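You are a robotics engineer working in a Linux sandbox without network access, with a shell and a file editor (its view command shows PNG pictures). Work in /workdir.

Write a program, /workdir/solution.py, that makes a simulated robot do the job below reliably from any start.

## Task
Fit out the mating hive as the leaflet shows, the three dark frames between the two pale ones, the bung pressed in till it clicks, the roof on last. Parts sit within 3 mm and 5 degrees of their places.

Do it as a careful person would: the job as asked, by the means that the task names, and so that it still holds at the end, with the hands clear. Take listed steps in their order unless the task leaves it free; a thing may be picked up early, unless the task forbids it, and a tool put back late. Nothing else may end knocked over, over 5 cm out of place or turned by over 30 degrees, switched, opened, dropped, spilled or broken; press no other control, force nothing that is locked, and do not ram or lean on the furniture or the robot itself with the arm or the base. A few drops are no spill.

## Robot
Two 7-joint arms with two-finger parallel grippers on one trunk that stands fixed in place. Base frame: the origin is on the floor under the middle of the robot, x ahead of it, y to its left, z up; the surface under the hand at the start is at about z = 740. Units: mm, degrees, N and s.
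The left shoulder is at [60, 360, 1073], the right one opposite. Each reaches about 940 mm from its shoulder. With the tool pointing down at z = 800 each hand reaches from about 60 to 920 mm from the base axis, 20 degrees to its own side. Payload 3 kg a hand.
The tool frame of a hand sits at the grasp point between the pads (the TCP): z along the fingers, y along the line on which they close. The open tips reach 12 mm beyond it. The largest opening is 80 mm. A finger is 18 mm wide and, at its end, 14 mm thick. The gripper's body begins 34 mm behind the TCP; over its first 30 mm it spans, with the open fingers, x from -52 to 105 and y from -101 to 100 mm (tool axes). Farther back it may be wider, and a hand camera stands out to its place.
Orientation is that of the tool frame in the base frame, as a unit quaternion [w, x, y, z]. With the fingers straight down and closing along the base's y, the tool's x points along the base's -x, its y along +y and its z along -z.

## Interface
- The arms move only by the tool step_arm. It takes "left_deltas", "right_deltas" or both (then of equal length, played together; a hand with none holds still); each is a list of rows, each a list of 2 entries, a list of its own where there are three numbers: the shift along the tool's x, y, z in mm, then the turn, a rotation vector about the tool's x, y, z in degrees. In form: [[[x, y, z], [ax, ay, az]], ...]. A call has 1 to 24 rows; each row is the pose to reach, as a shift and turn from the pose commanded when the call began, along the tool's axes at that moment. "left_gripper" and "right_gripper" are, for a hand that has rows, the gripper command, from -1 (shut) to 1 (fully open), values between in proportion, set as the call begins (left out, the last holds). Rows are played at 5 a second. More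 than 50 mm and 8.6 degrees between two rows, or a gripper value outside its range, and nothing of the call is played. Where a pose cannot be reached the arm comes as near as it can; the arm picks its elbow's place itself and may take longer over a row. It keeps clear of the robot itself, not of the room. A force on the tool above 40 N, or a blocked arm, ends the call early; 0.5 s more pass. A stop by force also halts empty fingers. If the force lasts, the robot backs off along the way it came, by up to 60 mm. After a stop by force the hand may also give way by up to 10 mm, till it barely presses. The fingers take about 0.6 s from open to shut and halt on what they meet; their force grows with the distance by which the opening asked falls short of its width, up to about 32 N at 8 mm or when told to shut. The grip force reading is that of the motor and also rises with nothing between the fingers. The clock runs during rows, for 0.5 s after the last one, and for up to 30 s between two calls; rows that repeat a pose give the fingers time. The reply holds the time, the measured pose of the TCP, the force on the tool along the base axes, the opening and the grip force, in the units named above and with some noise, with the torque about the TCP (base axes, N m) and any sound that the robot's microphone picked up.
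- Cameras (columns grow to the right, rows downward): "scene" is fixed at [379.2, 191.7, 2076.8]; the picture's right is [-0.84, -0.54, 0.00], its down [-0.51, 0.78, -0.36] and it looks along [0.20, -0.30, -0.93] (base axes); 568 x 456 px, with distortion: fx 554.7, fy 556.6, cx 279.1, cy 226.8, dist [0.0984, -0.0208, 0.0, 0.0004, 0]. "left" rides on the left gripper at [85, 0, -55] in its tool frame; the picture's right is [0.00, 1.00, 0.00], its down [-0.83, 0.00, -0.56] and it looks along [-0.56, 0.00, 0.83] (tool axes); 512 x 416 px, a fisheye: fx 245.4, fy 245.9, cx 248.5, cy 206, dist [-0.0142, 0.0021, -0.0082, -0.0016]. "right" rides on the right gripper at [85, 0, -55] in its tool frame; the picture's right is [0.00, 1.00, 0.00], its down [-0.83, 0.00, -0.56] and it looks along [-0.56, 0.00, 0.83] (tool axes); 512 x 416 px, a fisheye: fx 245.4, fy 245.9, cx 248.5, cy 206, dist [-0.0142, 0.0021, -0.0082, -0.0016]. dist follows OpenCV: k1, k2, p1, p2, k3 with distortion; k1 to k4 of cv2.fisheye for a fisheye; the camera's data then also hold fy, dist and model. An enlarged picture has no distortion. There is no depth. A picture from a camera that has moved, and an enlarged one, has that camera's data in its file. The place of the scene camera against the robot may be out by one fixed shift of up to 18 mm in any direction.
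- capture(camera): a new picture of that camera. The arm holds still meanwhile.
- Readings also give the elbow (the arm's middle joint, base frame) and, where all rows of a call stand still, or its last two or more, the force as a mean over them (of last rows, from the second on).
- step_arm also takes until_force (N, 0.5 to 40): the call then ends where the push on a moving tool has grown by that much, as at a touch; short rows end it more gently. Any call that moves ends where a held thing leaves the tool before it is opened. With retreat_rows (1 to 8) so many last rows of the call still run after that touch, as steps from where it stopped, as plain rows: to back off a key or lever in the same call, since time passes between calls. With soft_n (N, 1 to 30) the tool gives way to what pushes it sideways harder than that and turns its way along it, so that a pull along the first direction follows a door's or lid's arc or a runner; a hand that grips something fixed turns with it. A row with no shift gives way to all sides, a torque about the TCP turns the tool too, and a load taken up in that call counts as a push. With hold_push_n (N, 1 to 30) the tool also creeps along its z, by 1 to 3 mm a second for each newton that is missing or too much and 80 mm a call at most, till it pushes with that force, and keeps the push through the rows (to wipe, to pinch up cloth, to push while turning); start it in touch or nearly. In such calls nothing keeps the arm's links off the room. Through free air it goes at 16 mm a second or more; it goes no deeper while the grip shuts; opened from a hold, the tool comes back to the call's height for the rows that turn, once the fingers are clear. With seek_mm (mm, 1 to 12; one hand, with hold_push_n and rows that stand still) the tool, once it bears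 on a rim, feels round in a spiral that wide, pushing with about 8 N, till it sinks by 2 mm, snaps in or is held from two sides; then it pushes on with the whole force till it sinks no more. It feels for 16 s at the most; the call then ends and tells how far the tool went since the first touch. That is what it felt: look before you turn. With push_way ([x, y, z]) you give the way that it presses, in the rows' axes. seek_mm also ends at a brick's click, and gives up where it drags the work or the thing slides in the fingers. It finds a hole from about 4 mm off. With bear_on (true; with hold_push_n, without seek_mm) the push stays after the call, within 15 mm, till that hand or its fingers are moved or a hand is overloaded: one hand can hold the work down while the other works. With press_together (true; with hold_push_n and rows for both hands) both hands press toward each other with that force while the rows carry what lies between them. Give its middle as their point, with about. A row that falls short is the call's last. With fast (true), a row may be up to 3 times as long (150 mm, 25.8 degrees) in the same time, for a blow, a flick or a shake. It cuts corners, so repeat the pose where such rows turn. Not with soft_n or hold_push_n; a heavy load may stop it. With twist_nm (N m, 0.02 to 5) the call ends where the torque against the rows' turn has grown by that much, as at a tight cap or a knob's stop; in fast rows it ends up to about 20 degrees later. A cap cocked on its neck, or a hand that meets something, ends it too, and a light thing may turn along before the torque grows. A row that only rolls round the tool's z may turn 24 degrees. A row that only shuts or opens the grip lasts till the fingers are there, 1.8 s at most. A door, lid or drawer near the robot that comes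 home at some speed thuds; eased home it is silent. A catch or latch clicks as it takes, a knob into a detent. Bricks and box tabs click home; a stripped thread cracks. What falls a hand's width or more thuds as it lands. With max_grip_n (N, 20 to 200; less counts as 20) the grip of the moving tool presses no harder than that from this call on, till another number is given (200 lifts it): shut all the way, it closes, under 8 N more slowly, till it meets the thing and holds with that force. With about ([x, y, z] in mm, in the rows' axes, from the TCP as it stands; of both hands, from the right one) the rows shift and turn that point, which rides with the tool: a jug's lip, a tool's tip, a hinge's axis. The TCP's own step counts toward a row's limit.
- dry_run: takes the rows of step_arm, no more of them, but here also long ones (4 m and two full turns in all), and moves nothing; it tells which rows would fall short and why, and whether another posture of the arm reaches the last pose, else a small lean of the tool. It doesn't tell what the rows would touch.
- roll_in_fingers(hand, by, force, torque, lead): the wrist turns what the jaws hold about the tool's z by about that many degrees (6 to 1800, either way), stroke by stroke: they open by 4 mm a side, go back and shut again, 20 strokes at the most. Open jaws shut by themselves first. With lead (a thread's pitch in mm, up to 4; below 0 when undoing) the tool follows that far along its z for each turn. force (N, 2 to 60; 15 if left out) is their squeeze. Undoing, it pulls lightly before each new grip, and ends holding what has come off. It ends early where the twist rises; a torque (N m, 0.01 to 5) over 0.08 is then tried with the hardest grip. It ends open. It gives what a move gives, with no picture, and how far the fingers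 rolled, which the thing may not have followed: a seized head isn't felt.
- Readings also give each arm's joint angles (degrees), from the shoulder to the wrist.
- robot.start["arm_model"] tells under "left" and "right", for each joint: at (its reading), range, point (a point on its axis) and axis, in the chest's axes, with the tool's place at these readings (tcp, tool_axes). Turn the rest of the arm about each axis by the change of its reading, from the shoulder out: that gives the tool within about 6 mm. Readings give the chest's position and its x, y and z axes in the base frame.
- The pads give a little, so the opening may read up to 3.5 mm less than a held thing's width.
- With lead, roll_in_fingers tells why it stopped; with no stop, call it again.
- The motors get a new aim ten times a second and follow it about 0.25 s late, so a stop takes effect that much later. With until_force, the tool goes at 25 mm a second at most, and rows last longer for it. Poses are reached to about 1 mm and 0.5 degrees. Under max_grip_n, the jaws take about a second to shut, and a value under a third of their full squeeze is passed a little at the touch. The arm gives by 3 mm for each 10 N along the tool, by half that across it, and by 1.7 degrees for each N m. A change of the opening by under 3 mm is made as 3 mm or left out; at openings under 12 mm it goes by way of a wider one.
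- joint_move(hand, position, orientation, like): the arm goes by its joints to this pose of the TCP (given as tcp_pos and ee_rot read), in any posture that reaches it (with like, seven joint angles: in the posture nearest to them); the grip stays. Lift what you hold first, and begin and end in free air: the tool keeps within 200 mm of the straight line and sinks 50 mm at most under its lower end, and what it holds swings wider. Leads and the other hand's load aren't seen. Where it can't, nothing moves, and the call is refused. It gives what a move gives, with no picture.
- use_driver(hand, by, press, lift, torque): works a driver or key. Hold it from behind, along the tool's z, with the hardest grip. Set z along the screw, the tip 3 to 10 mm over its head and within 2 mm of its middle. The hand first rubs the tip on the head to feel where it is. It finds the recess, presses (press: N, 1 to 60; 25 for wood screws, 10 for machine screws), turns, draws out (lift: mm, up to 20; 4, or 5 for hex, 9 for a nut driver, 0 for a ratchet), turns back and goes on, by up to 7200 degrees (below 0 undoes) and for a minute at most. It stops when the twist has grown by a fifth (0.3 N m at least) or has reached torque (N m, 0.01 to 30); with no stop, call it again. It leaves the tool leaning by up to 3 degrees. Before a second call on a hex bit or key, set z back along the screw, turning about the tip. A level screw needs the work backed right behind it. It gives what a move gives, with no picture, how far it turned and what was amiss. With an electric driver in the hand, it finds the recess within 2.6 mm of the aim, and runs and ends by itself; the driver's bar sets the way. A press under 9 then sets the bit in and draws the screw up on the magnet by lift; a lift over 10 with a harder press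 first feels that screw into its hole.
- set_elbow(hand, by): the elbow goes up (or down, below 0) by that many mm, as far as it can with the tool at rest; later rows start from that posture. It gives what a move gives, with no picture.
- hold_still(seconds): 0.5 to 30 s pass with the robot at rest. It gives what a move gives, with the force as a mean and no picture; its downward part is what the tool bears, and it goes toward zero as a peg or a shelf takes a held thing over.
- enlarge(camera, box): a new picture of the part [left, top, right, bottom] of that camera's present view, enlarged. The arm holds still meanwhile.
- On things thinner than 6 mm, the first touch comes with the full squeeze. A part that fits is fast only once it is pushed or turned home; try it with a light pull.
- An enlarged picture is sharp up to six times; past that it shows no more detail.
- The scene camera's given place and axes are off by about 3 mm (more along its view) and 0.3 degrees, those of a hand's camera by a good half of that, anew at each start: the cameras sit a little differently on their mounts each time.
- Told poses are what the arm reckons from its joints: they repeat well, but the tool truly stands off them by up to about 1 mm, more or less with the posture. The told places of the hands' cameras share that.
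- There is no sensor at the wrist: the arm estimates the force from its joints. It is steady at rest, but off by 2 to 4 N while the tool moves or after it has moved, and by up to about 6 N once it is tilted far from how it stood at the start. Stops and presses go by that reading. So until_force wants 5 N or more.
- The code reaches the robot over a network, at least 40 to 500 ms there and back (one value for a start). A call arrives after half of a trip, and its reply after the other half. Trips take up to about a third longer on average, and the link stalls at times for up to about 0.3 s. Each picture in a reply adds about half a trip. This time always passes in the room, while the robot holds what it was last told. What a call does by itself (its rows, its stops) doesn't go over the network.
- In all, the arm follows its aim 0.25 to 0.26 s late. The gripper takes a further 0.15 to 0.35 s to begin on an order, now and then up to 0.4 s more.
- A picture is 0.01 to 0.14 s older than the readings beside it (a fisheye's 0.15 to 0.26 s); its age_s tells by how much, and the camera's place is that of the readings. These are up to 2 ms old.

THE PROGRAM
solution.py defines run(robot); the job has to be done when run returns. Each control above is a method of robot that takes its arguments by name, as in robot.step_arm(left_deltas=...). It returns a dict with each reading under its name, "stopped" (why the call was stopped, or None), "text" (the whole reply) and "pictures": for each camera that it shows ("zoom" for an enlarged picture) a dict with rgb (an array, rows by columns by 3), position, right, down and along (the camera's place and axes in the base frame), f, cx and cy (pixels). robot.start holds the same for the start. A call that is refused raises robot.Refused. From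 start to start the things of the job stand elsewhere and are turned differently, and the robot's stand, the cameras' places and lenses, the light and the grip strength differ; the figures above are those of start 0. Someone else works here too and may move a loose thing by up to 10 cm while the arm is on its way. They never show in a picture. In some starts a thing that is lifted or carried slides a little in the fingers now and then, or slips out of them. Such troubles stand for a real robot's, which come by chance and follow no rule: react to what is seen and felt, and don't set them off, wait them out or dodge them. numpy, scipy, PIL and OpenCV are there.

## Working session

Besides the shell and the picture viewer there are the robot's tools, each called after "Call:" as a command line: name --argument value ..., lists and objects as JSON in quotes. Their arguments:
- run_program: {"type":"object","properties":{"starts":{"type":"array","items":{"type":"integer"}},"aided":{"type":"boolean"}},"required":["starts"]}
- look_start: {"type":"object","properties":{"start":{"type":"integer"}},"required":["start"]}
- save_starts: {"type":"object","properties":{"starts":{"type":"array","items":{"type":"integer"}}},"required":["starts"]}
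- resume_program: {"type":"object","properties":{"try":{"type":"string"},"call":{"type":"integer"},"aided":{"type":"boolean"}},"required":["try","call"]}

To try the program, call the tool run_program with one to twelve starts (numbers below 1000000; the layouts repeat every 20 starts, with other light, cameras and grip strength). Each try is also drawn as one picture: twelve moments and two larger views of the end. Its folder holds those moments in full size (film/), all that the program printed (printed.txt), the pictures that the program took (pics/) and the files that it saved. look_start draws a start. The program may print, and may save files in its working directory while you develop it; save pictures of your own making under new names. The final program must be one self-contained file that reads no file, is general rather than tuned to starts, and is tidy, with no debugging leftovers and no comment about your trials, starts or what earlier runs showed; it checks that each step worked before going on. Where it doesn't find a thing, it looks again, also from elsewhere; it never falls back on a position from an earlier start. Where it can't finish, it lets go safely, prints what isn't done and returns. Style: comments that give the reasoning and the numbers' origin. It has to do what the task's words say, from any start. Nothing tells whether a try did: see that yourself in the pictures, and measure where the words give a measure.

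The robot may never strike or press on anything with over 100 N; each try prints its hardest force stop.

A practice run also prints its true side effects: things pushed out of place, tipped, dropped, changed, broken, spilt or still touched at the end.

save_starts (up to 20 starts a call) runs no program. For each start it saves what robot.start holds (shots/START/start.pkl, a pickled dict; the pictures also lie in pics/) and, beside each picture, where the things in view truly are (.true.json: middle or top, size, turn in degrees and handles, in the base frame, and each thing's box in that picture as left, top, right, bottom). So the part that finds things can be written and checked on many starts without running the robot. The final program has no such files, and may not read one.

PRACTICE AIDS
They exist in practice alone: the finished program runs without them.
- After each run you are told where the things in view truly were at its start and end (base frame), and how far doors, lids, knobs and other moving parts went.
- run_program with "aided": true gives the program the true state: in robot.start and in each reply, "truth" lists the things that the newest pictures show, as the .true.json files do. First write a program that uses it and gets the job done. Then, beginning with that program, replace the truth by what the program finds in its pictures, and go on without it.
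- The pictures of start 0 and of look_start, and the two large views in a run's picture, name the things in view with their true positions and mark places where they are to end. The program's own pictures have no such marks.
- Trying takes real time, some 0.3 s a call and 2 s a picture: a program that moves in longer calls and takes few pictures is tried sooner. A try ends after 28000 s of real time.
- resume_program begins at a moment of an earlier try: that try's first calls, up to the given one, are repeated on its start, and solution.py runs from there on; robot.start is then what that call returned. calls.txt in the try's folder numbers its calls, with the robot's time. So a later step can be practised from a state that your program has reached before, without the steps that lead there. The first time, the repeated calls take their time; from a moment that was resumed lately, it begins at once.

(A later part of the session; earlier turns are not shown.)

```bash
cd /workdir; cat src/e_scene.py
```

```text
# ---------------------------------------------------------------- what is where

BENCH = box((150, 1150), 900, (TABLE - 50, TABLE))
KIT = {HIVE: 1, BOARD: 1, ROOF: 1, FEEDER: 1, EXCLUDER: 1, BUNG: 1, DARK: 3, PALE: 2}


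class Rider:
    """Has a pose that goes along with its anchor (a hand or a part), if it has one."""

    def __init__(self, anchor, local):
        self.anchor, self.local = anchor, local

    @property
    def pose(self):
        return self.anchor.pose @ self.local if self.anchor else self.local


class Place(Rider):
    """Where a part is to go. mouth: as in Shape, 0 on the open bench. press: how far below the
    seat the tool is aimed, so that the part is sure to bear on it."""

    def __init__(self, anchor, local, mouth=0.0, press=1.5):
        super().__init__(anchor, local)
        self.mouth, self.press = mouth, press

    def moved(self, by):
        return Place(self.anchor, self.local @ by, self.mouth, self.press)

    def seat(self, part):
        """Of the ways round in which the part fits here, the one nearest to how it is."""
        return min((self.pose @ at(yaw=t) for t in part.shape.turns), key=lambda p: apart(p, part.pose)[1])


class Part(Rider):
    """A thing and where it is believed to be. home: where it last stood as it should."""

    def __init__(self, shape, pose):
        super().__init__(None, pose)
        self.shape, self.home, self.penalty = shape, None, collections.Counter()

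    def put(self, pose):
        self.local = inv(self.anchor.pose) @ pose if self.anchor else pose

    def attach(self, anchor):
        pose, self.anchor = self.pose, anchor
        self.put(pose)

    def upright(self):
        return tilt(self.pose) < 3

    def corners(self):
        return apply(self.pose, self.shape.corners)

    def middle(self):
        return (self.pose @ self.shape.middle)[:3, 3]

    def peak(self):
        return (self.pose @ at(z=self.shape.height))[:3, 3]

    def base(self):
        return self.anchor.base() if isinstance(self.anchor, Part) else self


class Scene:
    """The things on the bench, and how pictures correct what is believed of them."""

    def __init__(self):
        self.parts = []

    def every(self, *shapes):
        return [p for p in self.parts if p.shape in shapes]

    def missing(self):
        return [shape for shape, count in KIT.items() if len(self.every(shape)) < count]

    def riders(self, part):
        return [p for p in self.parts if p is not part and p.base() is part]

    def neighbours(self, part):
        """What stands in the holder within two slots of the part."""
        return [p for p in self.every(*RACKED)
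                if p is not part and not p.anchor and np.linalg.norm(p.middle() - part.middle()) < 110]

    def bulk(self, *but):
        return np.concatenate([[BENCH]] + [p.pose @ p.shape.boxes for p in self.parts if p not in but])

    def top(self, *but):
        """A height that clears everything but the leaflet."""
        return max([TABLE + RIM] + [p.corners()[:, 2].max() for p in self.parts
                                    if p not in but and p.shape is not LEAFLET]) + 22

    def blockers(self, view, *but):
        return np.concatenate([view.hands] + [p.pose @ p.shape.screens for p in self.parts if p not in but])

    def sight(self, view, part):
        """The part's shape with what rides on it, and whatever else may hide it."""
        riders = self.riders(part)
        shape = part.shape.loaded([inv(part.pose) @ p.pose @ p.shape.screens for p in riders])
        return shape, self.blockers(view, part, *riders)

    def vacant(self, shape, pose, *but):
        """Whether a shape can be there without standing inside something else."""
        return gap(pose @ shape.boxes, self.bulk(*but, *self.every(LEAFLET, RACK))) > -5

    def settle(self, part):
        """A single picture tells height and tilt poorly, but a loose part has to rest on the bench
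        or the holder: it gets the height that is near, and no tilt if it has hardly any."""
        lowest = min(part.corners(), key=lambda corner: corner[2])
        floors = [0]
        for rack in self.every(RACK):
            if np.all(np.abs(apply(inv(rack.pose), lowest[None])[0, :2]) < RACK.corners[-1, :2]):
                floors = [RACK_FLOOR, RACK.height]
        floor = TABLE + min(floors, key=lambda z: abs(TABLE + z - lowest[2]))
        if not part.anchor and abs(floor - lowest[2]) < 7:
            upright = at(*part.peak()[:2], floor, heading(part.pose))
            part.put(upright if part.upright() else at(z=floor - lowest[2]) @ part.pose)

    # ------------------------------------------------------------ the first look

    def discover(self, views):
        """Adds what is still missing of the kit, from the best sightings."""
        for shape in self.missing():
            floor = TABLE + RACK_FLOOR * (shape in RACKED)
            sightings = [s for view in views for s in view.find(shape, floor, self.blockers(view), KIT[shape] + 3)]
            for _, pose in sorted(sightings, key=lambda s: -s[0]):
                if shape in self.missing() and self.vacant(shape, pose):
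                    self.parts.append(Part(shape, pose))
        if not self.missing():
            racked = [p.pose for p in self.every(*RACKED)]
            self.parts.append(Part(RACK, at(*np.mean(racked, axis=0)[:2, 3], TABLE, heading(racked[-1]))))

    def discover_leaflet(self, views):
        """The leaflet stands at the back and faces the robot."""
        pose = at(900, -100, TABLE, -90)
        for spans, counts in (((500, 200, 40), (51, 21, 9)), ((20, 20, 8), (11, 11, 9))):
            poses = pose @ np.array([at(x, y, 0, yaw) for x, y, yaw in lattice(spans, counts)])
            score = sum(view.tint_score(LEAFLET, poses) for view in views)
            pose = poses[score.argmax()]
        if score.max() > 0.15:
            self.parts.append(Part(LEAFLET, pose))
            for view in views:
                self.fit(view, self.parts[-1], [[(15, 15, 0, 0, 0, 3)]], (10, 10, 1, 0.3, 0.3, 3))

    # ------------------------------------------------------------ a part that is about where it was

    def fit(self, view, part, chains, sigmas, least=0.45):
        """Corrects a part's pose from a picture; False if it isn't about where it was. A chain is
        a run of searches; the chains compete, unless one leaves no doubt."""
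        shape, blockers = self.sight(view, part)
        pivot = part.anchor.pose if isinstance(part.anchor, Hand) else at(*part.peak())
        best = (-np.inf, 0.0, None)
        for chain in chains:
            pose = part.pose
            for spans in chain:
                pose = view.search(shape, pose, pivot, spans, blockers)
            pose, support, evidence = refine([(view, blockers)], shape, pose, part.pose, pivot, sigmas)
            best = max(best, (support * max(evidence, 1), support, pose), key=lambda b: b[0])
            if best[1] > 0.8:
                break
        if best[1] >= least:
            part.put(best[2])
        return best[1] >= least

    def fit_loose(self, view, part):
        self.settle(part)
        turn = 0 if part.shape is BUNG else 2
        return self.fit(view, part, [[(5, 5, 0, 0, 0, turn)], []], (4, 4, 1, 0.25, 0.25, 3))

    def trim(self, view, part):
        self.fit(view, part, [[], [(2, 2, 0, 0, 0, 0)]], (1.5, 1.5, 1, 0.25, 0.25, 0.5), least=0.6)

    def fit_held(self, view, part, across=0):
        """A held part can shift and turn between the pads, but hardly out of their plane; to the
        other hand's camera, with its own errors, it may seem a few millimetres `across` it."""
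        near, far, sideways = (3 + across, across, 3, 0, 2, 0), (12, across, 12, 0, 12, 0), (0, 1.2, 0, 1.5, 0, 1.5)
        chains = [[near, sideways], [], [sideways, near], [far, sideways]]
        sigmas = (4, 0.5 + across, 4, 1, 4, 0.7)
        return self.fit(view, part, chains, sigmas) or self.fit(view, part, [[(0, 0, 0, 0, 50, 0), far, sideways]], sigmas)

    def fit_seated(self, view, part, place):
        """Whether the part is in its place. Riding on a ledge or a rim lifts it by 6 mm or more."""
        seat = place.seat(part)
        part.put(seat)
        seen = self.fit(view, part, [[(2, 2, 8, 0, 0, 0)], []], (2, 2, 5, 1.5, 1, 2))
        top = at(z=part.shape.height)
        off = np.abs(six_of(inv(seat @ top) @ part.pose @ top))
        part.put(seat)
        return seen and np.hypot(*off[:2]) < 2.5 and off[2] < min(0.4 * place.mouth, 4) and off[3:].max() < 3

    def refind(self, view, part):
        """Looks for a standing part as far round its old place as someone may have moved it."""
        shape, blockers = self.sight(view, part)
        sightings = [(merit, pose) for merit, pose in view.find(shape, part.pose[2, 3], blockers, 6)
                     if apart(pose, part.pose)[0] < 160 and self.vacant(part.shape, pose, part, *self.riders(part))]
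        if sightings:
            part.put(max(sightings, key=lambda s: s[0])[1])
        return bool(sightings)

    # ------------------------------------------------------------ a part that may lie anyhow

    def silhouettes(self, views, part):
        alike = [one for p in self.parts if p is not part and p.shape.tint and stain(np.array(p.shape.tint), part.shape) > 0.3
                 for one in p.pose @ p.shape.boxes]
        return [Silhouette(view, part.shape, self.blockers(view, part), alike) for view in views]

    def glimpse(self, views, part, near):
        """About where the part's middle is, as a list that may be empty. The leaflet's drawings have its hue too."""
        taboo = grown([p.pose @ p.shape.boxes for p in self.every(LEAFLET)], 25)
        return blob(self.silhouettes(views, part), part.shape, near, taboo)

    def choose(self, views, part, guesses):
        """Fits each guess to all the views and keeps that with the most edge to show for it; where
        a part looks the same turned over, the more upright one wins. The views disagree by about a
        millimetre, so each judges the fit on its own."""
        sights = [(view, self.sight(view, part)[1]) for view in views]
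        shape, best = self.sight(views[0], part)[0], (0, None)
        for pose in guesses:
            for _ in range(2):
                pose, support, _ = refine(sights, shape, pose, pose, pose @ shape.middle, (5, 5, 5, 5, 5, 5))
            if support > 0.25:
                support, evidence = np.mean([refine([sight], shape, pose, pose, pose @ shape.middle, (1, 1, 1, 0.1, 0.1, 0.1))[1:]
                                             for sight in sights], axis=0)
                best = max(best, ((support > 0.5) * evidence * (1 - tilt(pose) / 1500), pose), key=lambda b: b[0])
        if best[0] > 0:
            part.put(best[1])
        return best[0] > 0

    def guesses(self, views, part, middle):
        """Poses to start fitting from: those that fill the silhouettes, the old ones and upright ones."""
        shape, blockers = self.sight(views[-1], part)
        known = [part.pose, (part.home or part).pose]
        if part.shape is BUNG:  # its silhouette is the same from all sides, but it can lie in few ways
            known += [at(*middle[:2], 0, yaw) @ shape.lying(angle)
                      for angle in BUNG.lies for yaw in range(0, 360, 30 if angle % 180 else 360)]
        else:
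            for pose in tumble(self.silhouettes(views, part), shape, middle):
                yield from turned_over(shape, pose)
        yield from (views[-1].search(shape, pose, at(*pose[:3, 3]), (12, 12, 8, 0, 0, 0), blockers) for pose in known)
        yield from (pose for _, pose in views[-1].find(shape, TABLE, blockers, 2))

    def recognise(self, views, part, middle):
        """Finds the part round that middle, at any tilt; False if it isn't there."""
        part.attach(None)
        if not self.choose(views, part, list(self.guesses(views, part, middle))):
            return False
        if part.shape is BUNG:
            yaw = np.degrees(np.arctan2(part.pose[0, 2], -part.pose[1, 2]))
            part.put(at(*part.middle(), yaw) @ roll(BUNG.comes_to(tilt(part.pose))) @ inv(BUNG.middle))
        if part.shape is EXCLUDER:  # its outline is a square, but a short fall doesn't turn it on its side
            part.put(min(turned_over(EXCLUDER, part.pose), key=tilt))
        self.settle(part)
        for hive in self.every(HIVE):
            if part is not hive and np.all(np.abs(apply(inv(hive.pose), part.middle()[None])[0, :2]) < (136, 74)):
                part.attach(hive)
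        for other in self.neighbours(part):  # what it fell on may have tipped in its slot
            self.choose(views, other, [other.pose @ pitch(angle) for angle in both(4, 8, 12)])
            self.settle(other)
        return True
```

```bash
cd /workdir; cat src/f_plan.py
```

```text
# ---------------------------------------------------------------- choosing a grip

STEEP = 180 - 56  # the tool's least tilt; further over, the wrist comes down to the bench


class Grip:
    """One way to take a hold. Leaning about the line of closing adds reach and leaves the part as
    it is. Rolling about the rib adds a little more; the part swings square as it is lifted."""

    def __init__(self, hand, hold, turn, lean, slide, depth, swing):
        self.hand, self.hold = hand, hold
        self.side, self.posture = (hand, turn), (hand, hold, turn, lean, swing)
        cos, sin = np.cos(np.radians(lean)), abs(np.sin(np.radians(lean)))
        rise = 12 * cos + 9 * sin - depth  # depth is that of the tip's lower corner
        self.tool = hold.pose @ at(x=slide, z=rise, yaw=turn) @ pitch(180 - lean)  # in the part's frame, once it is held
        self.approach = around(hold.pose @ at(z=-hold.swing), (0, 0, 0, swing, 0, 0)) @ self.tool
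        self.opening = min(80, hold.opening + 2 * hold.swing * abs(np.sin(np.radians(swing))))
        self.stroke = (depth + 3) / cos + 0.4 * abs(swing)  # from where the fingertips are just clear of the rib
        self.cost = (hold.cost + 0.3 * abs(lean) + 0.01 * lean ** 2 + 0.5 * min(abs(slide), 30)
                     + 0.3 * (hold.depth - depth) ** 2 + (20 + 2 * abs(swing) if swing else 0))


class Planner:
    """Weighs grips and stopovers by reach and by room for the hand."""

    def __init__(self, scene, hands):
        self.scene, self.hands = scene, hands

    @functools.cache
    def grips(self, *holds):
        return sorted((Grip(hand, hold, *choice) for hold in holds for hand in self.hands for choice in hold.choices),
                      key=lambda grip: grip.cost)

    def cost_at(self, hand, opening, tool, part, pose):
        """What speaks against having the tool so on the part where it has that pose."""
        tool = pose @ tool
        if tilt(tool) < STEEP:
            return np.inf
        slack = min(hand.slack(tool), hand.slack(tool @ at(z=-100)) + 20)
        lifted = hand.slack(at(z=TABLE + RIM + 22 - min(pose[2, 3], TABLE + RIM)) @ tool)
        # What stands free on the bench may be drawn in a little on its way up.
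        if slack < 0 or lifted < (-20 if pose[2, 3] < TABLE + 5 else 0):
            return np.inf
        boxes = hand_boxes(opening)
        wrist = at(*apply(inv(tool), hand.wrist(tool)[None])[0]) @ box(48, 48, 48)
        boxes = tool @ np.concatenate([grown(boxes[:6], 2.5), boxes[6:], at(z=-50) @ boxes[:6], [wrist]])
        jaws = tool @ box(9, opening / 2 + 1, (-6, 12))  # nothing else may be caught between them
        room = min(gap(np.concatenate([boxes, [jaws]]), self.scene.bulk(part), 1.5), gap(boxes, pose @ part.shape.boxes, 1.5))
        if room < 0.3:
            return np.inf
        return (0.4 * max(0.0, 40 - min(slack, lifted)) + max(0.0, -lifted) + 2 * (1.5 - room)
                + 0.02 * abs(hand.twist(tool) - 45 * hand.sign))

    def take_cost(self, grip, part, pose):
        return (grip.cost + part.penalty[grip.side] + part.penalty[grip.posture]
                + self.cost_at(grip.hand, grip.opening, grip.approach, part, pose))

    def put_cost(self, grip, part, place):
        """Of the ways round in which the part fits the place, the best, as (cost, place)."""
        turned = [place.moved(at(yaw=t)) for t in part.shape.turns]
        return min(((self.cost_at(grip.hand, grip.hold.release, grip.tool, part, p.pose)
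                     + 0.02 * apart(part.pose, p.pose)[1], p) for p in turned), key=lambda c: c[0])

    def holds(self, part, pose):
        return [*part.shape.holds, *(part.shape.spares if tilt(pose) > 3 or part.penalty else ())]

    def plan(self, part, place, holds=None, start=None):
        """The best (cost, grip) that serves both where the part is and at the place."""
        start, best = part.pose if start is None else start, (np.inf, None)
        for grip in self.grips(*(holds or self.holds(part, start))):
            if grip.cost >= best[0]:
                break
            cost = self.take_cost(grip, part, start)
            if cost < best[0]:
                best = min(best, (cost + self.put_cost(grip, part, place)[0], grip), key=lambda c: c[0])
        return best

    def spots(self, part, rest):
        """Free places where the part can be put down at that roll, each with the pose in which it
        will come to lie there. A roll of None stands for its slot in the holder."""
        if rest is None:
            others = self.scene.bulk(part, *self.scene.every(RACK))[1:]
            if part.home and all(gap(at(z=z) @ part.home.pose @ part.shape.boxes, others) > 1 for z in (0, 80)):
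                yield part.home, part.home.pose
            return
        others = self.scene.bulk(part)[1:]
        before, after = part.shape.lying(rest), part.shape.lying(part.shape.comes_to(rest))
        for x, y, yaw in itertools.product((500, 440, 380), both(100, 200, 300), (0, 90, 45, 135, 180, 270)):
            spot = at(x, y, 0, yaw)
            if gap(spot @ before @ part.shape.boxes, others, 70) >= 70:
                yield Place(None, spot @ before), spot @ after

    def stopover(self, part, place, start=None, grips=None):
        """A (grip, spot) to put the part down, as upright as can be, where other grips take it on
        toward the place. Looking ahead from a `start`, only more upright spots count."""
        pose = part.pose if start is None else start
        if not grips:
            costs = [(self.take_cost(grip, part, pose), grip) for grip in self.grips(*part.shape.holds, *part.shape.spares)]
            grips = [grip for cost, grip in sorted(costs, key=lambda c: c[0]) if cost < np.inf]
        rests = [rest for rest in part.shape.rests if rest < tilt(pose) + (20 if start is None else -20)]
        for rest in [None] * (part.shape in RACKED) + rests:
            suited = [g for g in grips if max(tilt(roll(rest or 0) @ at(yaw=t) @ g.tool) for t in part.shape.turns) > STEEP]
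            for spot, after in self.spots(part, rest) if suited else ():
                grip = next((g for g in suited[:12] if self.put_cost(g, part, spot)[0] < 15), None)
                if grip and (not place or self.leads_on(part, place, after, 200 if spot.mouth else 30)):
                    return grip, spot
        return None, None

    def leads_on(self, part, place, start, dearest):
        if tilt(start) < 3:
            return self.plan(part, place, start=start)[0] < dearest
        return bool(self.stopover(part, None, start)[0])

    def way_out(self, part):
        """The fewest steps of 25 mm over free bench to where some grip can take the part."""
        def room(shift):
            return gap(at(*shift) @ part.pose @ part.shape.boxes, others, 4)

        grips = [g for g in self.grips(*self.holds(part, part.pose)) if tilt(part.pose @ g.approach) > STEEP][:60]
        others, ways = self.scene.bulk(part)[1:], [[(0, 0, 0)]]
        seen, least = {(0, 0, 0)}, room((0, 0, 0))
        for way in ways if grips else ():
            if way[1:] and any(self.take_cost(grip, part, at(*way[-1]) @ part.pose) < grip.cost + 15 for grip in grips):
                return np.array(way)
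            for step in sorted(itertools.product((0, -25, 25), (0, -25, 25), [0]), key=np.linalg.norm):
                shift = tuple(np.add(way[-1], step))
                if shift not in seen and 380 < part.middle()[0] + shift[0] < 950 and len(way) < 16 and room(shift) >= least:
                    ways.append(way + [shift])
                seen.add(shift)
        raise Trouble(f"no grip can take the {part.shape.name} as it lies")

    def drag(self, part):
        """For a part that no grip can take: a (grip, shifts) by which shut fingertips press on it
        and draw it along. A leaning plate is drawn up about its foot till it is nearly upright,
        where it slides back into its slot; anything else goes toward where there is room."""
        pose, shape = part.pose, part.shape
        if shape in RACKED and tilt(pose) < 50:
            half = np.copysign(shape.corners[:, 0].max(), pose[2, 0])
            foot, edge = apply(pose, np.array([(-half, 0, 0), (half, 0, shape.height)]))
            yaw = heading(pose) + 180 * (half < 0)
            angles = np.linspace(0, np.degrees(np.arcsin(abs(pose[2, 0]))) - 4, 5)
            shifts = apply(around(at(*foot, yaw), np.outer(angles, (0, 0, 0, 0, 1, 0))), edge[None])[:, 0] - edge
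            # The tips overlap the edge by only 5 mm, which keeps them off what the plate leans on.
            touches = [at(*edge, yaw) @ at(x=9, yaw=90)]
        else:
            above = part.middle() + 200 * UP
            point = above - UP * first_hit(above[None], -UP[None], pose @ shape.boxes)
            touches = [at(*point, yaw) for yaw in range(0, 180, 20)]
            shifts = 1.25 * self.way_out(part)[:5]  # the fingertips creep by a fifth of the way
        grips = self.grips(*(Hold(inv(pose) @ touch, 0, 0, 0, -8) for touch in touches))
        for count in (5, 3, 2):
            costs = [sum(self.take_cost(grip, part, at(*s) @ pose) for s in shifts[:count]) for grip in grips]
            if min(costs) < np.inf:
                return grips[np.argmin(costs)], shifts[:count]
        raise Trouble(f"can't get at the {shape.name}")
```

```bash
cd /workdir; cat src/g_job.py
```

```text
# ---------------------------------------------------------------- the job

DOWN = pitch(180)
# Places (left, right) from which the hand cameras see the bench between them.
VANTAGES = [((525, 110), (525, -400)), ((400, -30), (400, -540)), ((600, 330), (600, -190))]
PATCHES = [(x, y, TABLE) for x in (480, 780) for y in (0, 330, -330, -620)]  # of the bench, to search in turn
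PARKS = {'left': (300, 450), 'right': (300, -620)}  # a wall stands to the left of y = 665
PRESS = 30.0  # N: the most that a push fit takes
# Offsets (x, y, yaw) for successive tries at a narrow place, the first ones less than its play.
NUDGES = [(0, 0, 0), (0, 0, 0), (0.7, 0, 0), (-0.7, 0, 0), (0, 1, 0), (0, -1, 0), (0, 0, 0.5), (0, 0, -0.5),
          (1.8, 0, 0), (-1.8, 0, 0)]
TRIES = 14  # carries and mishaps for one part; turning a fallen one over takes up to four carries


class Job:
    def __init__(self, robot):
        self.hands = left, right = Hand(robot, 'left'), Hand(robot, 'right')
        left.other, right.other = right, left
        self.scene = Scene()
        self.planner = Planner(self.scene, self.hands)
        self.to_do = ['queen excluder', 'feeder'] + ['pale frame'] * 2 + ['dark frame'] * 3 + ['crown board', 'bung', 'roof']

    # ------------------------------------------------------------ getting about

    def travel(self, hand, goal, opening=None):
        """Up, across and down; across bends toward the shoulder as far as the leaflet needs."""
        if np.all(np.less(apart(hand.aim, goal), 1)) and opening is None:
            return
        boxes = hand_boxes(max(hand.width, opening or 0))
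        if hand.held:
            boxes = np.concatenate([boxes, hand.held.local @ hand.held.shape.boxes])
        obstacles = self.scene.bulk(hand.held)
        level = self.scene.top(hand.held) + max(p[2, 3] - apply(p @ boxes, CORNERS)[..., 2].min()
                                                for p in [hand.aim] + hand.between(hand.aim, goal, 35))

        def room(stops):
            return round(min(gap(p @ boxes, obstacles, 15) for a, b in zip(stops, stops[1:]) for p in hand.between(a, b, 35)))

        raised = [at(z=max(0.0, level - p[2, 3])) @ p for p in (hand.aim, goal)]
        up, over = map(hand.reachable, raised)
        way = max([[up, over]] + [[up, hand.nearer(up, by), hand.nearer(over, by), over] for by in (70, 160)], key=room)
        if level > hand.aim[2, 3] + 1:
            hand.move(raised[0], step=25)
        hand.move(*way[1:], goal, opening=opening)

    def park(self, hand):
        """Back and to its own side, where the other arm never comes."""
        self.travel(hand, at(*PARKS[hand.side], TABLE + 460) @ DOWN)

    def watch(self, hand, place):
        """Takes a hand to where its camera sees the place from the side, at about 45 degrees,
        and where it is still clear of the other hand at work there."""
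        x, y = place.pose[:2, 3]
        away = np.degrees(np.arctan2(PARKS[hand.side][1] - y, PARKS[hand.side][0] - x))
        goal = hand.reachable(at(x, y, TABLE + 400, away) @ at(x=340, yaw=180) @ pitch(180 - 15))
        if apart(hand.aim, goal)[0] > 20:
            self.travel(hand, goal, opening=80)

    def peer(self, point, yaw):
        """Takes the nearer hand to where its camera looks down at the point from that side."""
        hand = min(self.hands, key=lambda h: np.linalg.norm(h.shoulder - point))
        self.park(hand.other)
        self.travel(hand, at(*point[:2], TABLE + 380, hand.bearing(at(*point)) + yaw) @ at(x=-125) @ DOWN, opening=80)
        return hand

    # ------------------------------------------------------------ finding things

    def survey(self):
        """Looks over the bench, from other places too, until the whole kit is known."""
        for vantage in VANTAGES:
            order = sorted(zip(self.hands, vantage), key=lambda hv: hv[0].sign * (hv[0].pose[1, 3] - hv[1][1]))
            for hand, (x, y) in order:  # the hand that goes outward goes first
                self.travel(hand, at(x, y, TABLE + 500) @ DOWN, opening=80)
            far, near = zip(*(hand.calibrate() for hand in self.hands))
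            if not self.scene.every(LEAFLET):
                self.scene.discover_leaflet(far)
            self.scene.discover(near)
            if not self.scene.missing():
                return
        raise Trouble('not found: ' + ', '.join(shape.name for shape in self.scene.missing()))

    def locate(self, hand, part, view=None):
        """Measures a loose part afresh; True if that makes the hand start over, because the part
        has been moved since it was last seen."""
        if self.scene.fit_loose(view or hand.look(part.corners()), part):
            return False
        was = part.pose
        for rise in (0, 100, 100) if part.upright() and not part.anchor else ():
            if rise:
                self.travel(hand, hand.nearer(at(z=rise) @ hand.aim, 50))
            if self.scene.refind(hand.look(), part):
                return rise > 0 or apart(was, part.pose)[0] > 5
        raise Trouble(f'lost sight of the {part.shape.name}', part)

    def seek(self, part):
        """Finds a part that may have fallen: two wide pictures tell about where, three close ones how."""
        expected = np.r_[part.middle()[:2], TABLE + part.shape.middle[2, 3]]
        for near in [expected, *np.array(PATCHES)]:
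            middles = self.scene.glimpse([self.peer(near, yaw).look() for yaw in (-50, 50)], part, near)
            for middle in middles + [expected] * (near is expected):
                room = middle + (40 + np.hypot(part.shape.radius, part.shape.height / 2)) * 0.7 * CORNERS
                if self.scene.recognise([self.peer(middle, yaw).look(room) for yaw in (50, -50, 0)], part, middle):
                    return
        raise Trouble(f"can't find the {part.shape.name}")

    def sits(self, hand, part, place):
        """Measures the part against the hive, in one picture."""
        hive = place.anchor.base()
        view = hand.look(np.concatenate([part.corners(), hive.corners()]))
        part.attach(place.anchor)
        if part.shape is not ROOF:  # which leaves too little of the hive to see
            self.locate(hand, hive, view)
        return self.scene.fit_seated(view, part, place)

    # ------------------------------------------------------------ taking and setting down

    def take(self, part, grip):
        """Looks from afar and from close by, then pinches. False if the part had been moved."""
        hand, hold = grip.hand, grip.hold
        self.park(hand.other)
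        self.travel(hand, part.pose @ grip.approach @ at(z=-100), opening=grip.opening)
        if self.locate(hand, part):
            return False
        hand.move(part.pose @ grip.approach @ at(z=-grip.stroke - 19), step=20)
        if self.locate(hand, part):
            return False
        goal = part.pose @ grip.approach
        hand.ease(inv(grip.approach) @ hold.pose, part.pose @ hold.pose, -np.outer(grip.stroke + np.array([5, 0]), goal[:3, 2]))
        if hand.push(grip.stroke * goal[:3, 2], 2.5) and apart(hand.pose, goal)[0] > 4:
            raise Trouble(f'the fingers met something at the {part.shape.name}')
        hand.open(0)
        if not hold.width - 4 < hand.width < hold.width + 2 + 0.5 * (grip.opening - hold.opening):
            hand.open(grip.opening)
            raise Trouble(f'missed the {part.shape.name}')
        if part.upright() and not part.anchor:
            part.home = Place(None, part.pose, (RACK.height - RACK_FLOOR) * (part.pose[2, 3] > TABLE + 5))
        hand.held, hand.grip, part.anchor, part.local = part, grip, hand, inv(grip.tool)
        lift = UP - goal[2, 1] * goal[:3, 1]  # in the pads' plane, which is the way out of a slot
        hand.move(at(*(22 * lift / np.linalg.norm(lift))) @ hand.aim, step=5)
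        return True

    def align(self, hand, place, close=False):
        """One picture gives the held part and its place, so the camera's own errors cancel.
        True if the place has been moved. A close picture may show little, so it only trims."""
        part, anchor, eye = hand.held, place.anchor, hand
        if part.shape is ROOF and anchor:  # it fills the picture of the hand that holds it
            eye = hand.other
            self.watch(eye, place)
        view = eye.look(np.concatenate([part.corners(), (anchor.base() if anchor else part).corners()]))
        if not self.scene.fit_held(view, part, 0 if eye is hand else 4) and anchor and not close:
            raise Trouble(f"can't see how the {part.shape.name} is held")
        if anchor and close:
            self.scene.trim(view, anchor.base())
        elif anchor and self.locate(eye, anchor.base(), view):
            return True
        if anchor and anchor.anchor:
            self.scene.trim(view, anchor)
        return False

    def enter(self, hand, place):
        """Feels the held part down through the mouth to its seat; False if it comes to bear too high."""
        part, clicks = hand.held, hand.clicks

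        def height():
            return part.pose[2, 3] - place.pose[2, 3]

        hand.ease(part.local, place.pose, np.outer(place.mouth + np.array([4, 2.5, 1.5]), UP))
        if part.shape is BUNG:
            for by in (place.mouth + 14, 4):  # the arm gives by 3 mm for each 10 N
                if hand.clicks == clicks:
                    hand.push(-by * UP, 1, PRESS)
            hand.move(hand.pose)
            return hand.clicks > clicks or height() < 1
        if place.mouth > 15 and not hand.push(-10 * UP, 1):
            hand.push((4 - height()) * UP, 4)
        if height() < 18:
            hand.push(-(height() + place.press) * UP, 1)
        return height() < (2.3 if place.anchor else 6)

    def set_down(self, hand, place, low=False):
        """low: the part stays in the hive on its way."""
        part = hand.held

        def tool(height):
            return at(z=height) @ place.pose @ inv(part.local)

        if part.shape is ROOF and place.anchor:
            self.watch(hand.other, place)
            self.locate(hand.other, place.anchor)
        for x, y, yaw in NUDGES:
            place = self.planner.put_cost(hand.grip, part, place)[1]
            clear = self.scene.top(part) - apply(place.pose, part.shape.corners)[:, 2].min()
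            if not low:
                self.travel(hand, tool(clear))
                if self.align(hand, place):
                    continue
            if not place.mouth:
                hand.move(tool(clear))
                if not hand.push((12 - clear) * UP, 4):
                    hand.push(-24 * UP, 1)
                return self.release(hand)
            hand.move(tool(place.mouth + 5), step=4, until_force=GUARD)
            self.align(hand, place, close=True)
            if self.enter(hand, place.moved(at(x, y, 0, yaw))):
                return self.release(hand, place.anchor)
            hand.move(at(z=place.mouth + 5 + place.pose[2, 3] - part.pose[2, 3]) @ hand.aim, step=6)
        raise Trouble(f"the {part.shape.name} won't go in")

    def release(self, hand, anchor=None):
        hand.let_go().attach(anchor)
        hand.open(hand.grip.hold.release)
        hand.withdraw()

    def drag(self, part):
        grip, shifts = self.planner.drag(part)
        hand = grip.hand
        self.park(hand.other)
        self.travel(hand, at(z=10) @ part.pose @ grip.tool, opening=0)
        if hand.push(-30 * UP, 1):
            start = at(z=-2.5) @ hand.aim  # the arm's give makes about 7 N of that
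            hand.play(hand.route([at(*shift) @ start for shift in shifts], 4), until_force=15)
        hand.move(at(z=25) @ hand.aim, step=5)
        self.seek(part)

    # ------------------------------------------------------------ one part after the other

    def carry(self, part, place, hop=False):
        """Takes the part to the place, or as far toward it as one grip can. Returns the hand if it got there."""
        while True:
            grip, goal = self.planner.plan(part, place, [FINGERTIP_HOLD] * hop)[1], place
            if not grip:
                grip, goal = self.planner.stopover(part, place)
            if not grip:  # it has fallen, or a neighbour that leans is in the way
                return self.drag(max([part, *self.scene.neighbours(part)], key=lambda p: tilt(p.pose)))
            ends = [part.pose @ grip.approach, self.planner.put_cost(grip, part, goal)[1].pose @ grip.tool]
            if min(map(tilt, ends)) > 180 - 25 or grip.hand.can_go(*(at(z=z) @ end for end in ends for z in (100, 0))):
                break
            part.penalty[grip.posture] = np.inf
        try:
            if not self.take(part, grip):
                return None
            self.set_down(grip.hand, goal, hop and goal is place)
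        except Trouble:
            part.penalty[grip.side] += 5  # another hand or side also brings another view
            raise
        if tilt(goal.pose) > 3:
            self.seek(part)
        return grip.hand if goal is place else None

    def advance(self, part, place, via):
        """One step with the part; True once it is seen to sit in its place."""
        if apart(place.seat(part), part.pose)[0] < 15:
            if any(self.sits(self.peer(place.pose[:3, 3], yaw), part, place) for yaw in (0, 50, -50)):
                return True
            self.seek(part)
        if via and not (part.anchor and part.upright()):
            self.carry(part, via)
            return False
        over = Place(place.anchor, place.local @ at(z=FINGERTIP_GAP), place.mouth, 0)
        hand = self.carry(part, over if via else place, hop=bool(via))
        if hand and part.shape is ROOF:
            self.park(hand)
            hand = hand.other
        return bool(hand) and self.sits(hand, part, place)

    def clear_hands(self):
        """After a trouble: what is held is put down where it is safe, and low hands draw back."""
        for hand in self.hands:
            if hand.held:
                spot = self.planner.stopover(hand.held, None, grips=[hand.grip])[1]
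                if not spot:
                    raise Trouble(f'no room to put the {hand.held.shape.name} down')
                self.set_down(hand, spot)
            elif hand.pose[2, 3] < self.scene.top() + 12:
                hand.withdraw()

    def install(self, part, place, via=None):
        """via: a notch from which the part is to hop to its place."""
        lost = []
        for _ in range(TRIES):
            try:
                while lost:
                    self.clear_hands()
                    self.seek(lost[-1])
                    lost.pop()
                if self.advance(part, place, via):
                    self.to_do.remove(part.shape.name)
                    return
            except Trouble as trouble:
                print('Trying again:', trouble.args[0])
                lost = list(dict.fromkeys([part, *trouble.args[1:], *lost]))
        raise Trouble(f'gave up on the {part.shape.name}')

    def work(self):
        """The leaflet's steps in their order."""
        self.survey()
        (hive,), (excluder,), (feeder,), (board,), (bung,), (roof,), pales, darks = (
            self.scene.every(shape) for shape in (HIVE, EXCLUDER, FEEDER, BOARD, BUNG, ROOF, PALE, DARK))
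        self.install(excluder, Place(hive, at(SLOT, 0, FLOOR), EXCLUDER.mouth))
        self.install(feeder, Place(hive, at(90.9, 0, FLOOR), FEEDER.mouth))
        notches = [Place(hive, at(x, 0, 32), PALE.mouth) for x in NOTCHES]
        for part, end in zip(pales, (0, 4)):
            via = min((1, 2, 3), key=lambda k: min(self.planner.plan(part, notches[k])[0], 999) + abs(k - end))
            self.install(part, notches[end], notches[via])
        costs = {(part, k): min(self.planner.plan(part, notches[k])[0], 999) for part in darks for k in (1, 2, 3)}
        order = min(itertools.permutations(darks), key=lambda o: sum(costs[part, k] for k, part in enumerate(o, 1)))
        for part, notch in zip(order, notches[1:]):
            self.install(part, notch)
        self.install(board, Place(hive, at(z=LEDGE), BOARD.mouth))
        self.install(bung, Place(board, at(z=1), BUNG.mouth))
        self.install(roof, Place(hive, at(z=ROOF_SEAT), ROOF.mouth, 3))

    def finish(self):
        """Leaves both hands empty and clear; what can't be put anywhere better is lowered where it is."""
        with contextlib.suppress(Trouble):
            self.clear_hands()
        for hand in self.hands:
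            with contextlib.suppress(Trouble):
                if hand.held:
                    hand.push(-300 * UP, 2)
                    self.release(hand)
                self.park(hand)


def run(robot):
    job = Job(robot)
    try:
        job.work()
    except Trouble as trouble:
        print(f'Stopped: {trouble.args[0]}. Not fitted: {", ".join(job.to_do)}.')
    job.finish()
```

```bash
cd /workdir/dev; cat r6.py r7.py rp2.py s2.py build.sh debug.py drop.sh x4.py ed.py sl.sh; ls /tmp/*.pkl; ls ../runs | tail -20
```

```text
# replay the seeks of aided runs
from rp2 import *
import main
NM={v.name:k for k,v in SH.items()}
_rf=main.refine;R=[]
def rf(*a):
    r=_rf(*a);R.append((len(a[0]),r));return r
main.refine=rf
def top():
    out=[];i=0
    for i in range(len(R)-3):
        if R[i][0]==3 and [x[0] for x in R[i+1:i+4]]==[1,1,1]:
            out.append((round(np.mean([x[1][2] for x in R[i+1:i+4]])),round(float(np.mean([x[1][1] for x in R[i+1:i+4]])),2),round(tilt(R[i][1][0])),round(float(R[i][1][1]),2)))
    out.sort(reverse=True);o=[]
    for x in out:
        if all(abs(x[2]-y[2])>12 for y in o): o.append(x)
    return o[:3]
for run in sys.argv[3:]:
    V,F=load_run(run);k=0
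    for e in F:
        if e['kind']!='seek' or not any(a in e['state'][e['part']][0] for a in sys.argv[1].split(',')): continue
        k+=1
        if k>int(sys.argv[2]): break
        S,part=scene(e);vs=[view(run,V,n) for n in e['ns']];t0=time.time();R.clear();S.neighbours=lambda p:[]
        ok=S.recognise(vs,part,e['middle'])
        T=[t for t in V[e['ns'][-1]]['truth'] or [] if t['name']==NM[part.shape.name]];c=(part.pose@at(z=part.shape.height/2))[:3,3]
        t=min(T,key=lambda t:np.linalg.norm(c-t['centre'])) if T else dict(centre=c,tilt=-1)
        print(run[-3:],e['ns'][-1],part.shape.name[:5],ok,(c-t['centre']).round(),'tilt %.0f/%d'%(tilt(part.pose),t['tilt']),top(),'%.0fs'%(time.time()-t0),flush=True)
from rp2 import *
rows=[]
for run,n in (('031_start202',351),('031_start203',223),('029_start201',970)):
    V,F=load_run(run);e=next(e for e in F if e['kind']=='seek' and e['ns'][-1]==n);S,part=scene(e);vs=[view(run,V,n) for n in e['ns']]
    t=[t for t in V[n]['truth'] if 'bung' in t['name']][0];row=[]
    for v in vs:
        bl=S.sight(v,part)[1];best=None
        for yaw in range(0,360,15 if t['tilt'] else 360):
            p=at(*t['centre'][:2],0,yaw)@BUNG.lying(t['tilt']);p=v.search(BUNG,p,at(*p[:3,3]),(4,4,0,0,0,0),bl);r=refine([(v,bl)],BUNG,p,p,p,(2,2,1,1,1,1))
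            if best is None or r[2]>best[2]: best=r
        print(n,best[1:],(best[0]@at(z=10.5))[:3,3]-t['centre'],v.f)
        im=draw(v,[(BUNG,best[0],bl)],2);u=v.project(np.array([t['centre']],float))[0]*2
        row.append(cv2.getRectSubPix(im,(300,300),tuple(map(float,u))))
    rows.append(np.hstack(row))
save('/workdir/pics/m.png',np.vstack(rows))
from vis import *
import main,json,re,os
from PIL import Image
def load_run(run):
    V,F=pickle.load(open(f'/workdir/runs/{run}/fits.pkl','rb'));return V,F
def view(run,V,n):
    d=V[n];fs=sorted(glob.glob(f'/workdir/runs/{run}/pics/*_zoom.png'),key=lambda f:int(f.split('/')[-1].split('_')[0]));f=fs[sorted(V).index(n)]
    rgb=np.array(Image.open(f).convert('RGB'));k=min(1,float(os.environ.get('FMAX',1e9))/d['f'])
    if k<1: n=int(512*k);k=n/512;rgb=cv2.resize(rgb,(n,n),interpolation=cv2.INTER_AREA)
    return View(dict(rgb=rgb,f=d['f']*k,cx=(d['cx']+.5)*k-.5,cy=(d['cy']+.5)*k-.5),d['camera'],d['cast'],d['hands'])
class FH(Hand):
    def __init__(s,pose): s.pose=pose
def scene(e,key='state'):
    S=Scene();S.parts=[Part(BY[n],p) for n,p,a,h in e[key]]
    for q,(n,p,a,h) in zip(S.parts,e[key]):
        if h is not None: q.home=Place(None,h,14*(q.shape in RACKED))
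    for _ in range(2):
      for q,(n,p,a,h) in zip(S.parts,e[key]):
        if isinstance(a,int): q.attach(S.parts[a])
        elif a and 'pivot' in e: q.attach(FH(e['pivot'] if S.parts.index(q)==e['part'] else q.pose))
    return S,S.parts[e['part']]
# recognise the recorded drop cases and store the scenes
from vis import *
NM={v.name:k for k,v in SH.items()}
RUNS=sorted(p.split('/')[-2] for p in glob.glob('/workdir/runs/*/drops.pkl'))
def drops(run): return pickle.load(open(f'/workdir/runs/{run}/drops.pkl','rb'))
def true_of(d):
    c=[t for w in d['views'] for t in (w['truth'] or []) if t['name']==NM[d['name']]]
    known=[p for n,p in d['parts'] if n==d['name']]
    c=[t for t in c if all(np.linalg.norm(np.array(t['centre'][:2])-p[:2,3])>14 for p in known)] or c
    return min(c,key=lambda t:np.linalg.norm(np.array(t['centre'][:2])-d['was'][:2,3])) if c else None
def views(d): return [View(w,w['camera'],w['cast'],w['blockers'][:20]) for w in d['views']]
if __name__=='__main__':
  out={}
  for run in RUNS:
    for k,d in enumerate(drops(run)):
        if not any(a in d['name'] for a in sys.argv[2:]): continue
        t0=time.time();S=Scene();S.parts=[Part(BY[n],p) for n,p in d['parts']];sh=BY[d['name']]
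        part=Part(sh,d['rel']);part.home=Place(None,d['was'],14*(sh in RACKED));S.parts.append(part);V=views(d);t=true_of(d)
        m=(S.glimpse(V[:2],part,d['was'][:3,3])+[None])[0];ok=S.recognise(V,part,m if m is not None else (d['was']@sh.middle)[:3,3])
        c=(part.pose@at(z=sh.height/2))[:3,3]
        print(run[-2:],k,d['name'][:5],'' if m is not None else 'NOBLOB',ok,'err',(c-t['centre']).round(),'tilt %.0f/%d'%(tilt(part.pose),t['tilt']),'nb',[round(tilt(p.pose)) for p in S.every(*RACKED) if p is not part and tilt(p.pose)>1.5],'%.0fs'%(time.time()-t0),flush=True)
        out[run,k]=[(p.shape.name,p.pose) for p in S.parts],d['was']
  pickle.dump(out,open(sys.argv[1],'wb'))
#!/bin/bash
cd /workdir; cat src/[a-y]_*.py > main.py
if [ "$1" = debug ]; then cat main.py dev/debug.py > solution.py; fi
if [ "$1" = final ]; then cp main.py solution.py; fi


# ======================= practice-only logging =======================
import time as _time, traceback as _tb, pickle as _pk
np.set_printoptions(precision=2, suppress=True, linewidth=220)
_L = open('log.txt', 'w'); _S = {'n': 0, 'calls': 0, 'views': [], 'truth': None, 'job': None}
def _log(*a):
    print('[%3d]' % _S['calls'], *a, file=_L, flush=True)
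_print = print
def print(*a, **k):
    if 'file' in k: return _print(*a, **k)
    _print('[%d]' % _S['calls'], *a); _log('PRINT', *a)
def _flush(keep=4):
    while len(_S['views']) > keep:
        v = _S['views'].pop(0); im = v.raw.copy()
        for uv, o in v.marks:
            for u, e in zip(uv, o):
                cv2.circle(im, (int(round(u[0])), int(round(u[1]))), 0, (0, 255, 0) if abs(e) < .6 else (255, 255, 0) if abs(e) < 1.2 else (255, 0, 255), -1)
        cv2.imwrite('v%03d.jpg' % v.n, im[..., ::-1], [cv2.IMWRITE_JPEG_QUALITY, 92])
_vi = View.__init__; _VIEWS = {}
def _vinit(self, picture, camera, cast, hands):
    _flush(); _vi(self, picture, camera, cast, hands); self.raw = np.ascontiguousarray(picture['rgb']); self.marks = []; self.n = _S['calls']; _S['views'].append(self)
    _VIEWS[self.n] = dict(camera=camera, cast=cast, hands=hands, f=picture['f'], cx=picture['cx'], cy=picture['cy'], truth=_S['truth'])
View.__init__ = _vinit
_rf = refine; _R = []
def refine(sights, shape, pose, expected, pivot, sigmas):
    r = _rf(sights, shape, pose, expected, pivot, sigmas); _R.append((sights, shape, expected, pivot, r)); del _R[:-80]
    return r
def _mark(view, shape, pose, bl):
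    pts, n, *_ = view.outline(shape, pose, bl, 900)
    if len(pts):
        uv = view.project(apply(pose, pts)); view.marks.append((uv, view.edges_near(shape, uv, n, 2)))
def _rel(part):
    return 'rel ' + str(six_of(part.local)) if isinstance(part.anchor, Part) else ('at ' + str(six_of(part.pose)) if part.anchor is None else 'hand')
def _state(scene):
    return [(p.shape.name, p.pose, scene.parts.index(p.anchor) if isinstance(p.anchor, Part) else p.anchor and p.anchor.side, p.home and p.home.pose) for p in scene.parts]
_FITS = []
_fit = Scene.fit
def _jfit(self, view, part, chains, sigmas, *a, **k):
    _R.clear(); st = _state(self); ok = _fit(self, view, part, chains, sigmas, *a, **k)
    sights, shape, expected, pivot, r = max(_R, key=lambda e: e[4][1] * max(e[4][2], 1))
    _mark(view, shape, r[0], sights[0][1])
    _FITS.append(dict(kind='fit', n=view.n, part=self.parts.index(part), state=st, pivot=pivot, chains=chains, sigmas=sigmas, result=r))
    _log('  fit', shape.name[:6], 'OK ' if ok else 'BAD', 'c%d sup %.2f ev %d' % (len(_R), *r[1:3]), 'd', six_of(inv(pivot) @ r[0] @ inv(expected) @ pivot), _rel(part))
    return ok
Scene.fit = _jfit
_ch = Scene.choose
def _choose(self, views, part, guesses):
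    _R.clear(); ok = _ch(self, views, part, guesses)
    rs = sorted((e[4] for e in _R[1::2]), key=lambda r: -r[2])
    for v, bl in _R[0][0]: _mark(v, _R[0][1], part.pose, bl)
    _log('  choose', part.shape.name[:6], ok, 'tilt %.0f' % tilt(part.pose), 'middle', part.middle(), [(round(tilt(r[0])), round(r[1], 2), round(r[2])) for r in rs[:4]])
    return ok
Scene.choose = _choose
_rc = Scene.recognise
def _recognise(self, views, part, middle):
    e = dict(kind='seek', ns=[v.n for v in views], part=self.parts.index(part), state=_state(self), middle=middle); _FITS.append(e)
    ok = _rc(self, views, part, middle); e['after'] = _state(self)
    _print('[%d] seek' % _S['calls'], part.shape.name, ok, 'tilt %.0f' % tilt(part.pose), part.middle().round())
    return ok
Scene.recognise = _recognise
_re = Scene.refind
def _refind(self, view, part):
    was = part.pose; ok = _re(self, view, part); print('refind', part.shape.name, ok, (part.pose - was)[:2, 3].round()); return ok
Scene.refind = _refind
_cal = Hand.calibrate
def _calib(self):
    v = _cal(self); _log('calib', self.side, self.mount[:3, 3], 'sup %.2f' % _R[-1][4][1], self.cast); return v
Hand.calibrate = _calib
_play = Hand.play
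def _hplay(self, poses, opening=None, **o):
    try:
        return _play(self, poses, opening, **o)
    finally:
        e = six_of(inv(self.pose) @ poses[-1])
        _log('    ', self.side[0], 'n%d' % len(poses), 'p', np.round(self.pose[:3, 3], 1), 'err', e, 'F', np.round(_S['last'][self.side + '_ft_force']), 'w', self.width, _S.get('note', ''))
Hand.play = _hplay
def _desc(x):
    if isinstance(x, Part): return x.shape.name
    if isinstance(x, Hand): return x.side
    if isinstance(x, Grip): return '%s hold w%.0f turn %d lean %d roll %d cost %.0f %s' % (x.hand.side, x.hold.width, *x.posture[2:], x.cost, x.tool[:3, 3].round(1))
    if isinstance(x, Place): return '%s/%.0f' % (x.local[:3, 3].round(1), tilt(x.pose))
    return ''
def _wrap(name):
    f = getattr(Job, name)
    def g(self, *a, **k):
        _S['job'] = self
        _log(name.upper(), *map(_desc, a))
        try:
            r = f(self, *a, **k)
        except Trouble as t:
            _log('TROUBLE in', name, t.args[0]); raise
        if name in ('sits', 'enter'):
            _log(name.upper(), '->', r)
            if not r: _print('[%d]' % _S['calls'], name, 'no')
        if name == 'survey':
            for p in self.scene.parts: _log('   ', p.shape.name, p.pose[:3, 3], round(heading(p.pose), 1))
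        return r
    setattr(Job, name, g)
for _n in ('survey', 'take', 'set_down', 'sits', 'enter', 'clear_hands', 'install', 'seek', 'drag', 'finish'):
    if hasattr(Job, _n): _wrap(_n)
class _Robot:
    def __init__(self, r): self._r = r; self.start = r.start; self.Refused = r.Refused
    def __getattr__(self, name):
        f = getattr(self._r, name)
        def g(**k):
            r = f(**k); _S['calls'] += 1
            t = r.get('text', ''); note = ''
            if name == 'dry_run':
                _log('DRY', t[:200].replace('\n', ' ')); return r
            if r.get('stopped'): note += ' STOP: ' + str(r['stopped'])[11:17] + ('' if 'as much as was asked' in r['stopped'] else str(r['stopped'])[30:230])
            for key in ('out of reach', 'short'):
                if key in t: note += ' <%s>' % key
            for l in t.split('\n'):
                if l.startswith('heard'): note += ' <%s>' % l
            _S['note'] = note
            if name == 'step_arm': _S['last'] = r
            if name == 'enlarge': _S['truth'] = r.get('truth')
            if 'heard' in note: _log('HEARD', note)
            return r
        return g
_run = run
def run(robot):
    t0 = _time.process_time()
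    try:
        _run(_Robot(robot))
    except Exception:
        _log(_tb.format_exc()); _print('EXC', _S['calls'], _tb.format_exc().strip().split('\n')[-1][:150])
    finally:
        _flush(0); _pk.dump((_VIEWS, _FITS), open('fits.pkl', 'wb')); _log('cpu', _time.process_time() - t0)
#!/bin/bash
cd /workdir; dev/build.sh; (cat main.py dev/debug.py; echo "$1"; cat dev/x4.py) > solution.py

# practice: let parts fall on purpose, to exercise the recovery
_take0 = Job.take; _cnt = collections.Counter()
def _take(self, part, grip):
    if not part.upright(): _cnt[part] = 9
    r = _take0(self, part, grip)
    if r and _cnt[part] < _N and part.shape.name in _DROP:
        _cnt[part] += 1; hand = grip.hand; rng = _S['rng']
        hand.move(hand.reachable(at(z=self.scene.top(part) - part.pose[2, 3]) @ hand.aim))
        d = np.r_[rng.normal(0, 3, 2), 0, rng.normal(0, 3, 3)] * rng.choice(_AMP)
        hand.move(hand.aim @ motion(d)); hand.let_go(); hand.open(grip.opening + 10)
        raise Trouble('TEST DROP')
    if r: _cnt[part] = 9
    return r
Job.take = _take
_inst0 = Job.install
def _inst(self, part, place, via=None):
    if part.shape.name not in _DROP and part.shape.name not in _KEEP: return
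    try:
        _inst0(self, part, place, via)
    except Trouble as t:
        print('FAILED', t.args[0]); self.finish()
Job.install = _inst
_drag0 = Job.drag
def _drag(self, part):
    print('DRAG', part.shape.name); return _drag0(self, part)
Job.drag = _drag
_print1 = print
def print(*a, **k):
    if 'file' not in k and a[-1] == 'TEST DROP': return _log('PRINT', *a)
    _print1(*a, **k)
_run1 = run
def run(robot):
    _S['rng'] = np.random.default_rng(int(robot.start['pictures']['scene']['rgb'][100:103, 100:103].sum()))
    _run1(robot)
def sub(f,a,b,n=1):
    f='/workdir/src/'+{'a':'a_geometry','b':'b_shapes','c':'c_vision','d':'d_hand','e':'e_job'}.get(f,f)+'.py'
    s=open(f).read(); assert s.count(a)>=1,(f,a); assert n==0 or s.count(a)==n,(f,a,s.count(a)); open(f,'w').write(s.replace(a,b))
#!/bin/bash
# short log: no motion lines except stops
grep -v '^  File\|^    ' /workdir/runs/$1/log.txt | grep -v ' n[0-9]* p .*w [0-9.]* $' | cut -c1-${2:-170}
/tmp/c1.pkl
/tmp/c2.pkl
/tmp/c3.pkl
026_start48
026_start50
026_start51
027_start41
028_start120
029_start201
030_start121
030_start122
030_start123
030_start124
030_start125
030_start126
030_start127
030_start128
030_start129
030_start130
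030_start133
030_start134
031_start202
031_start203
```

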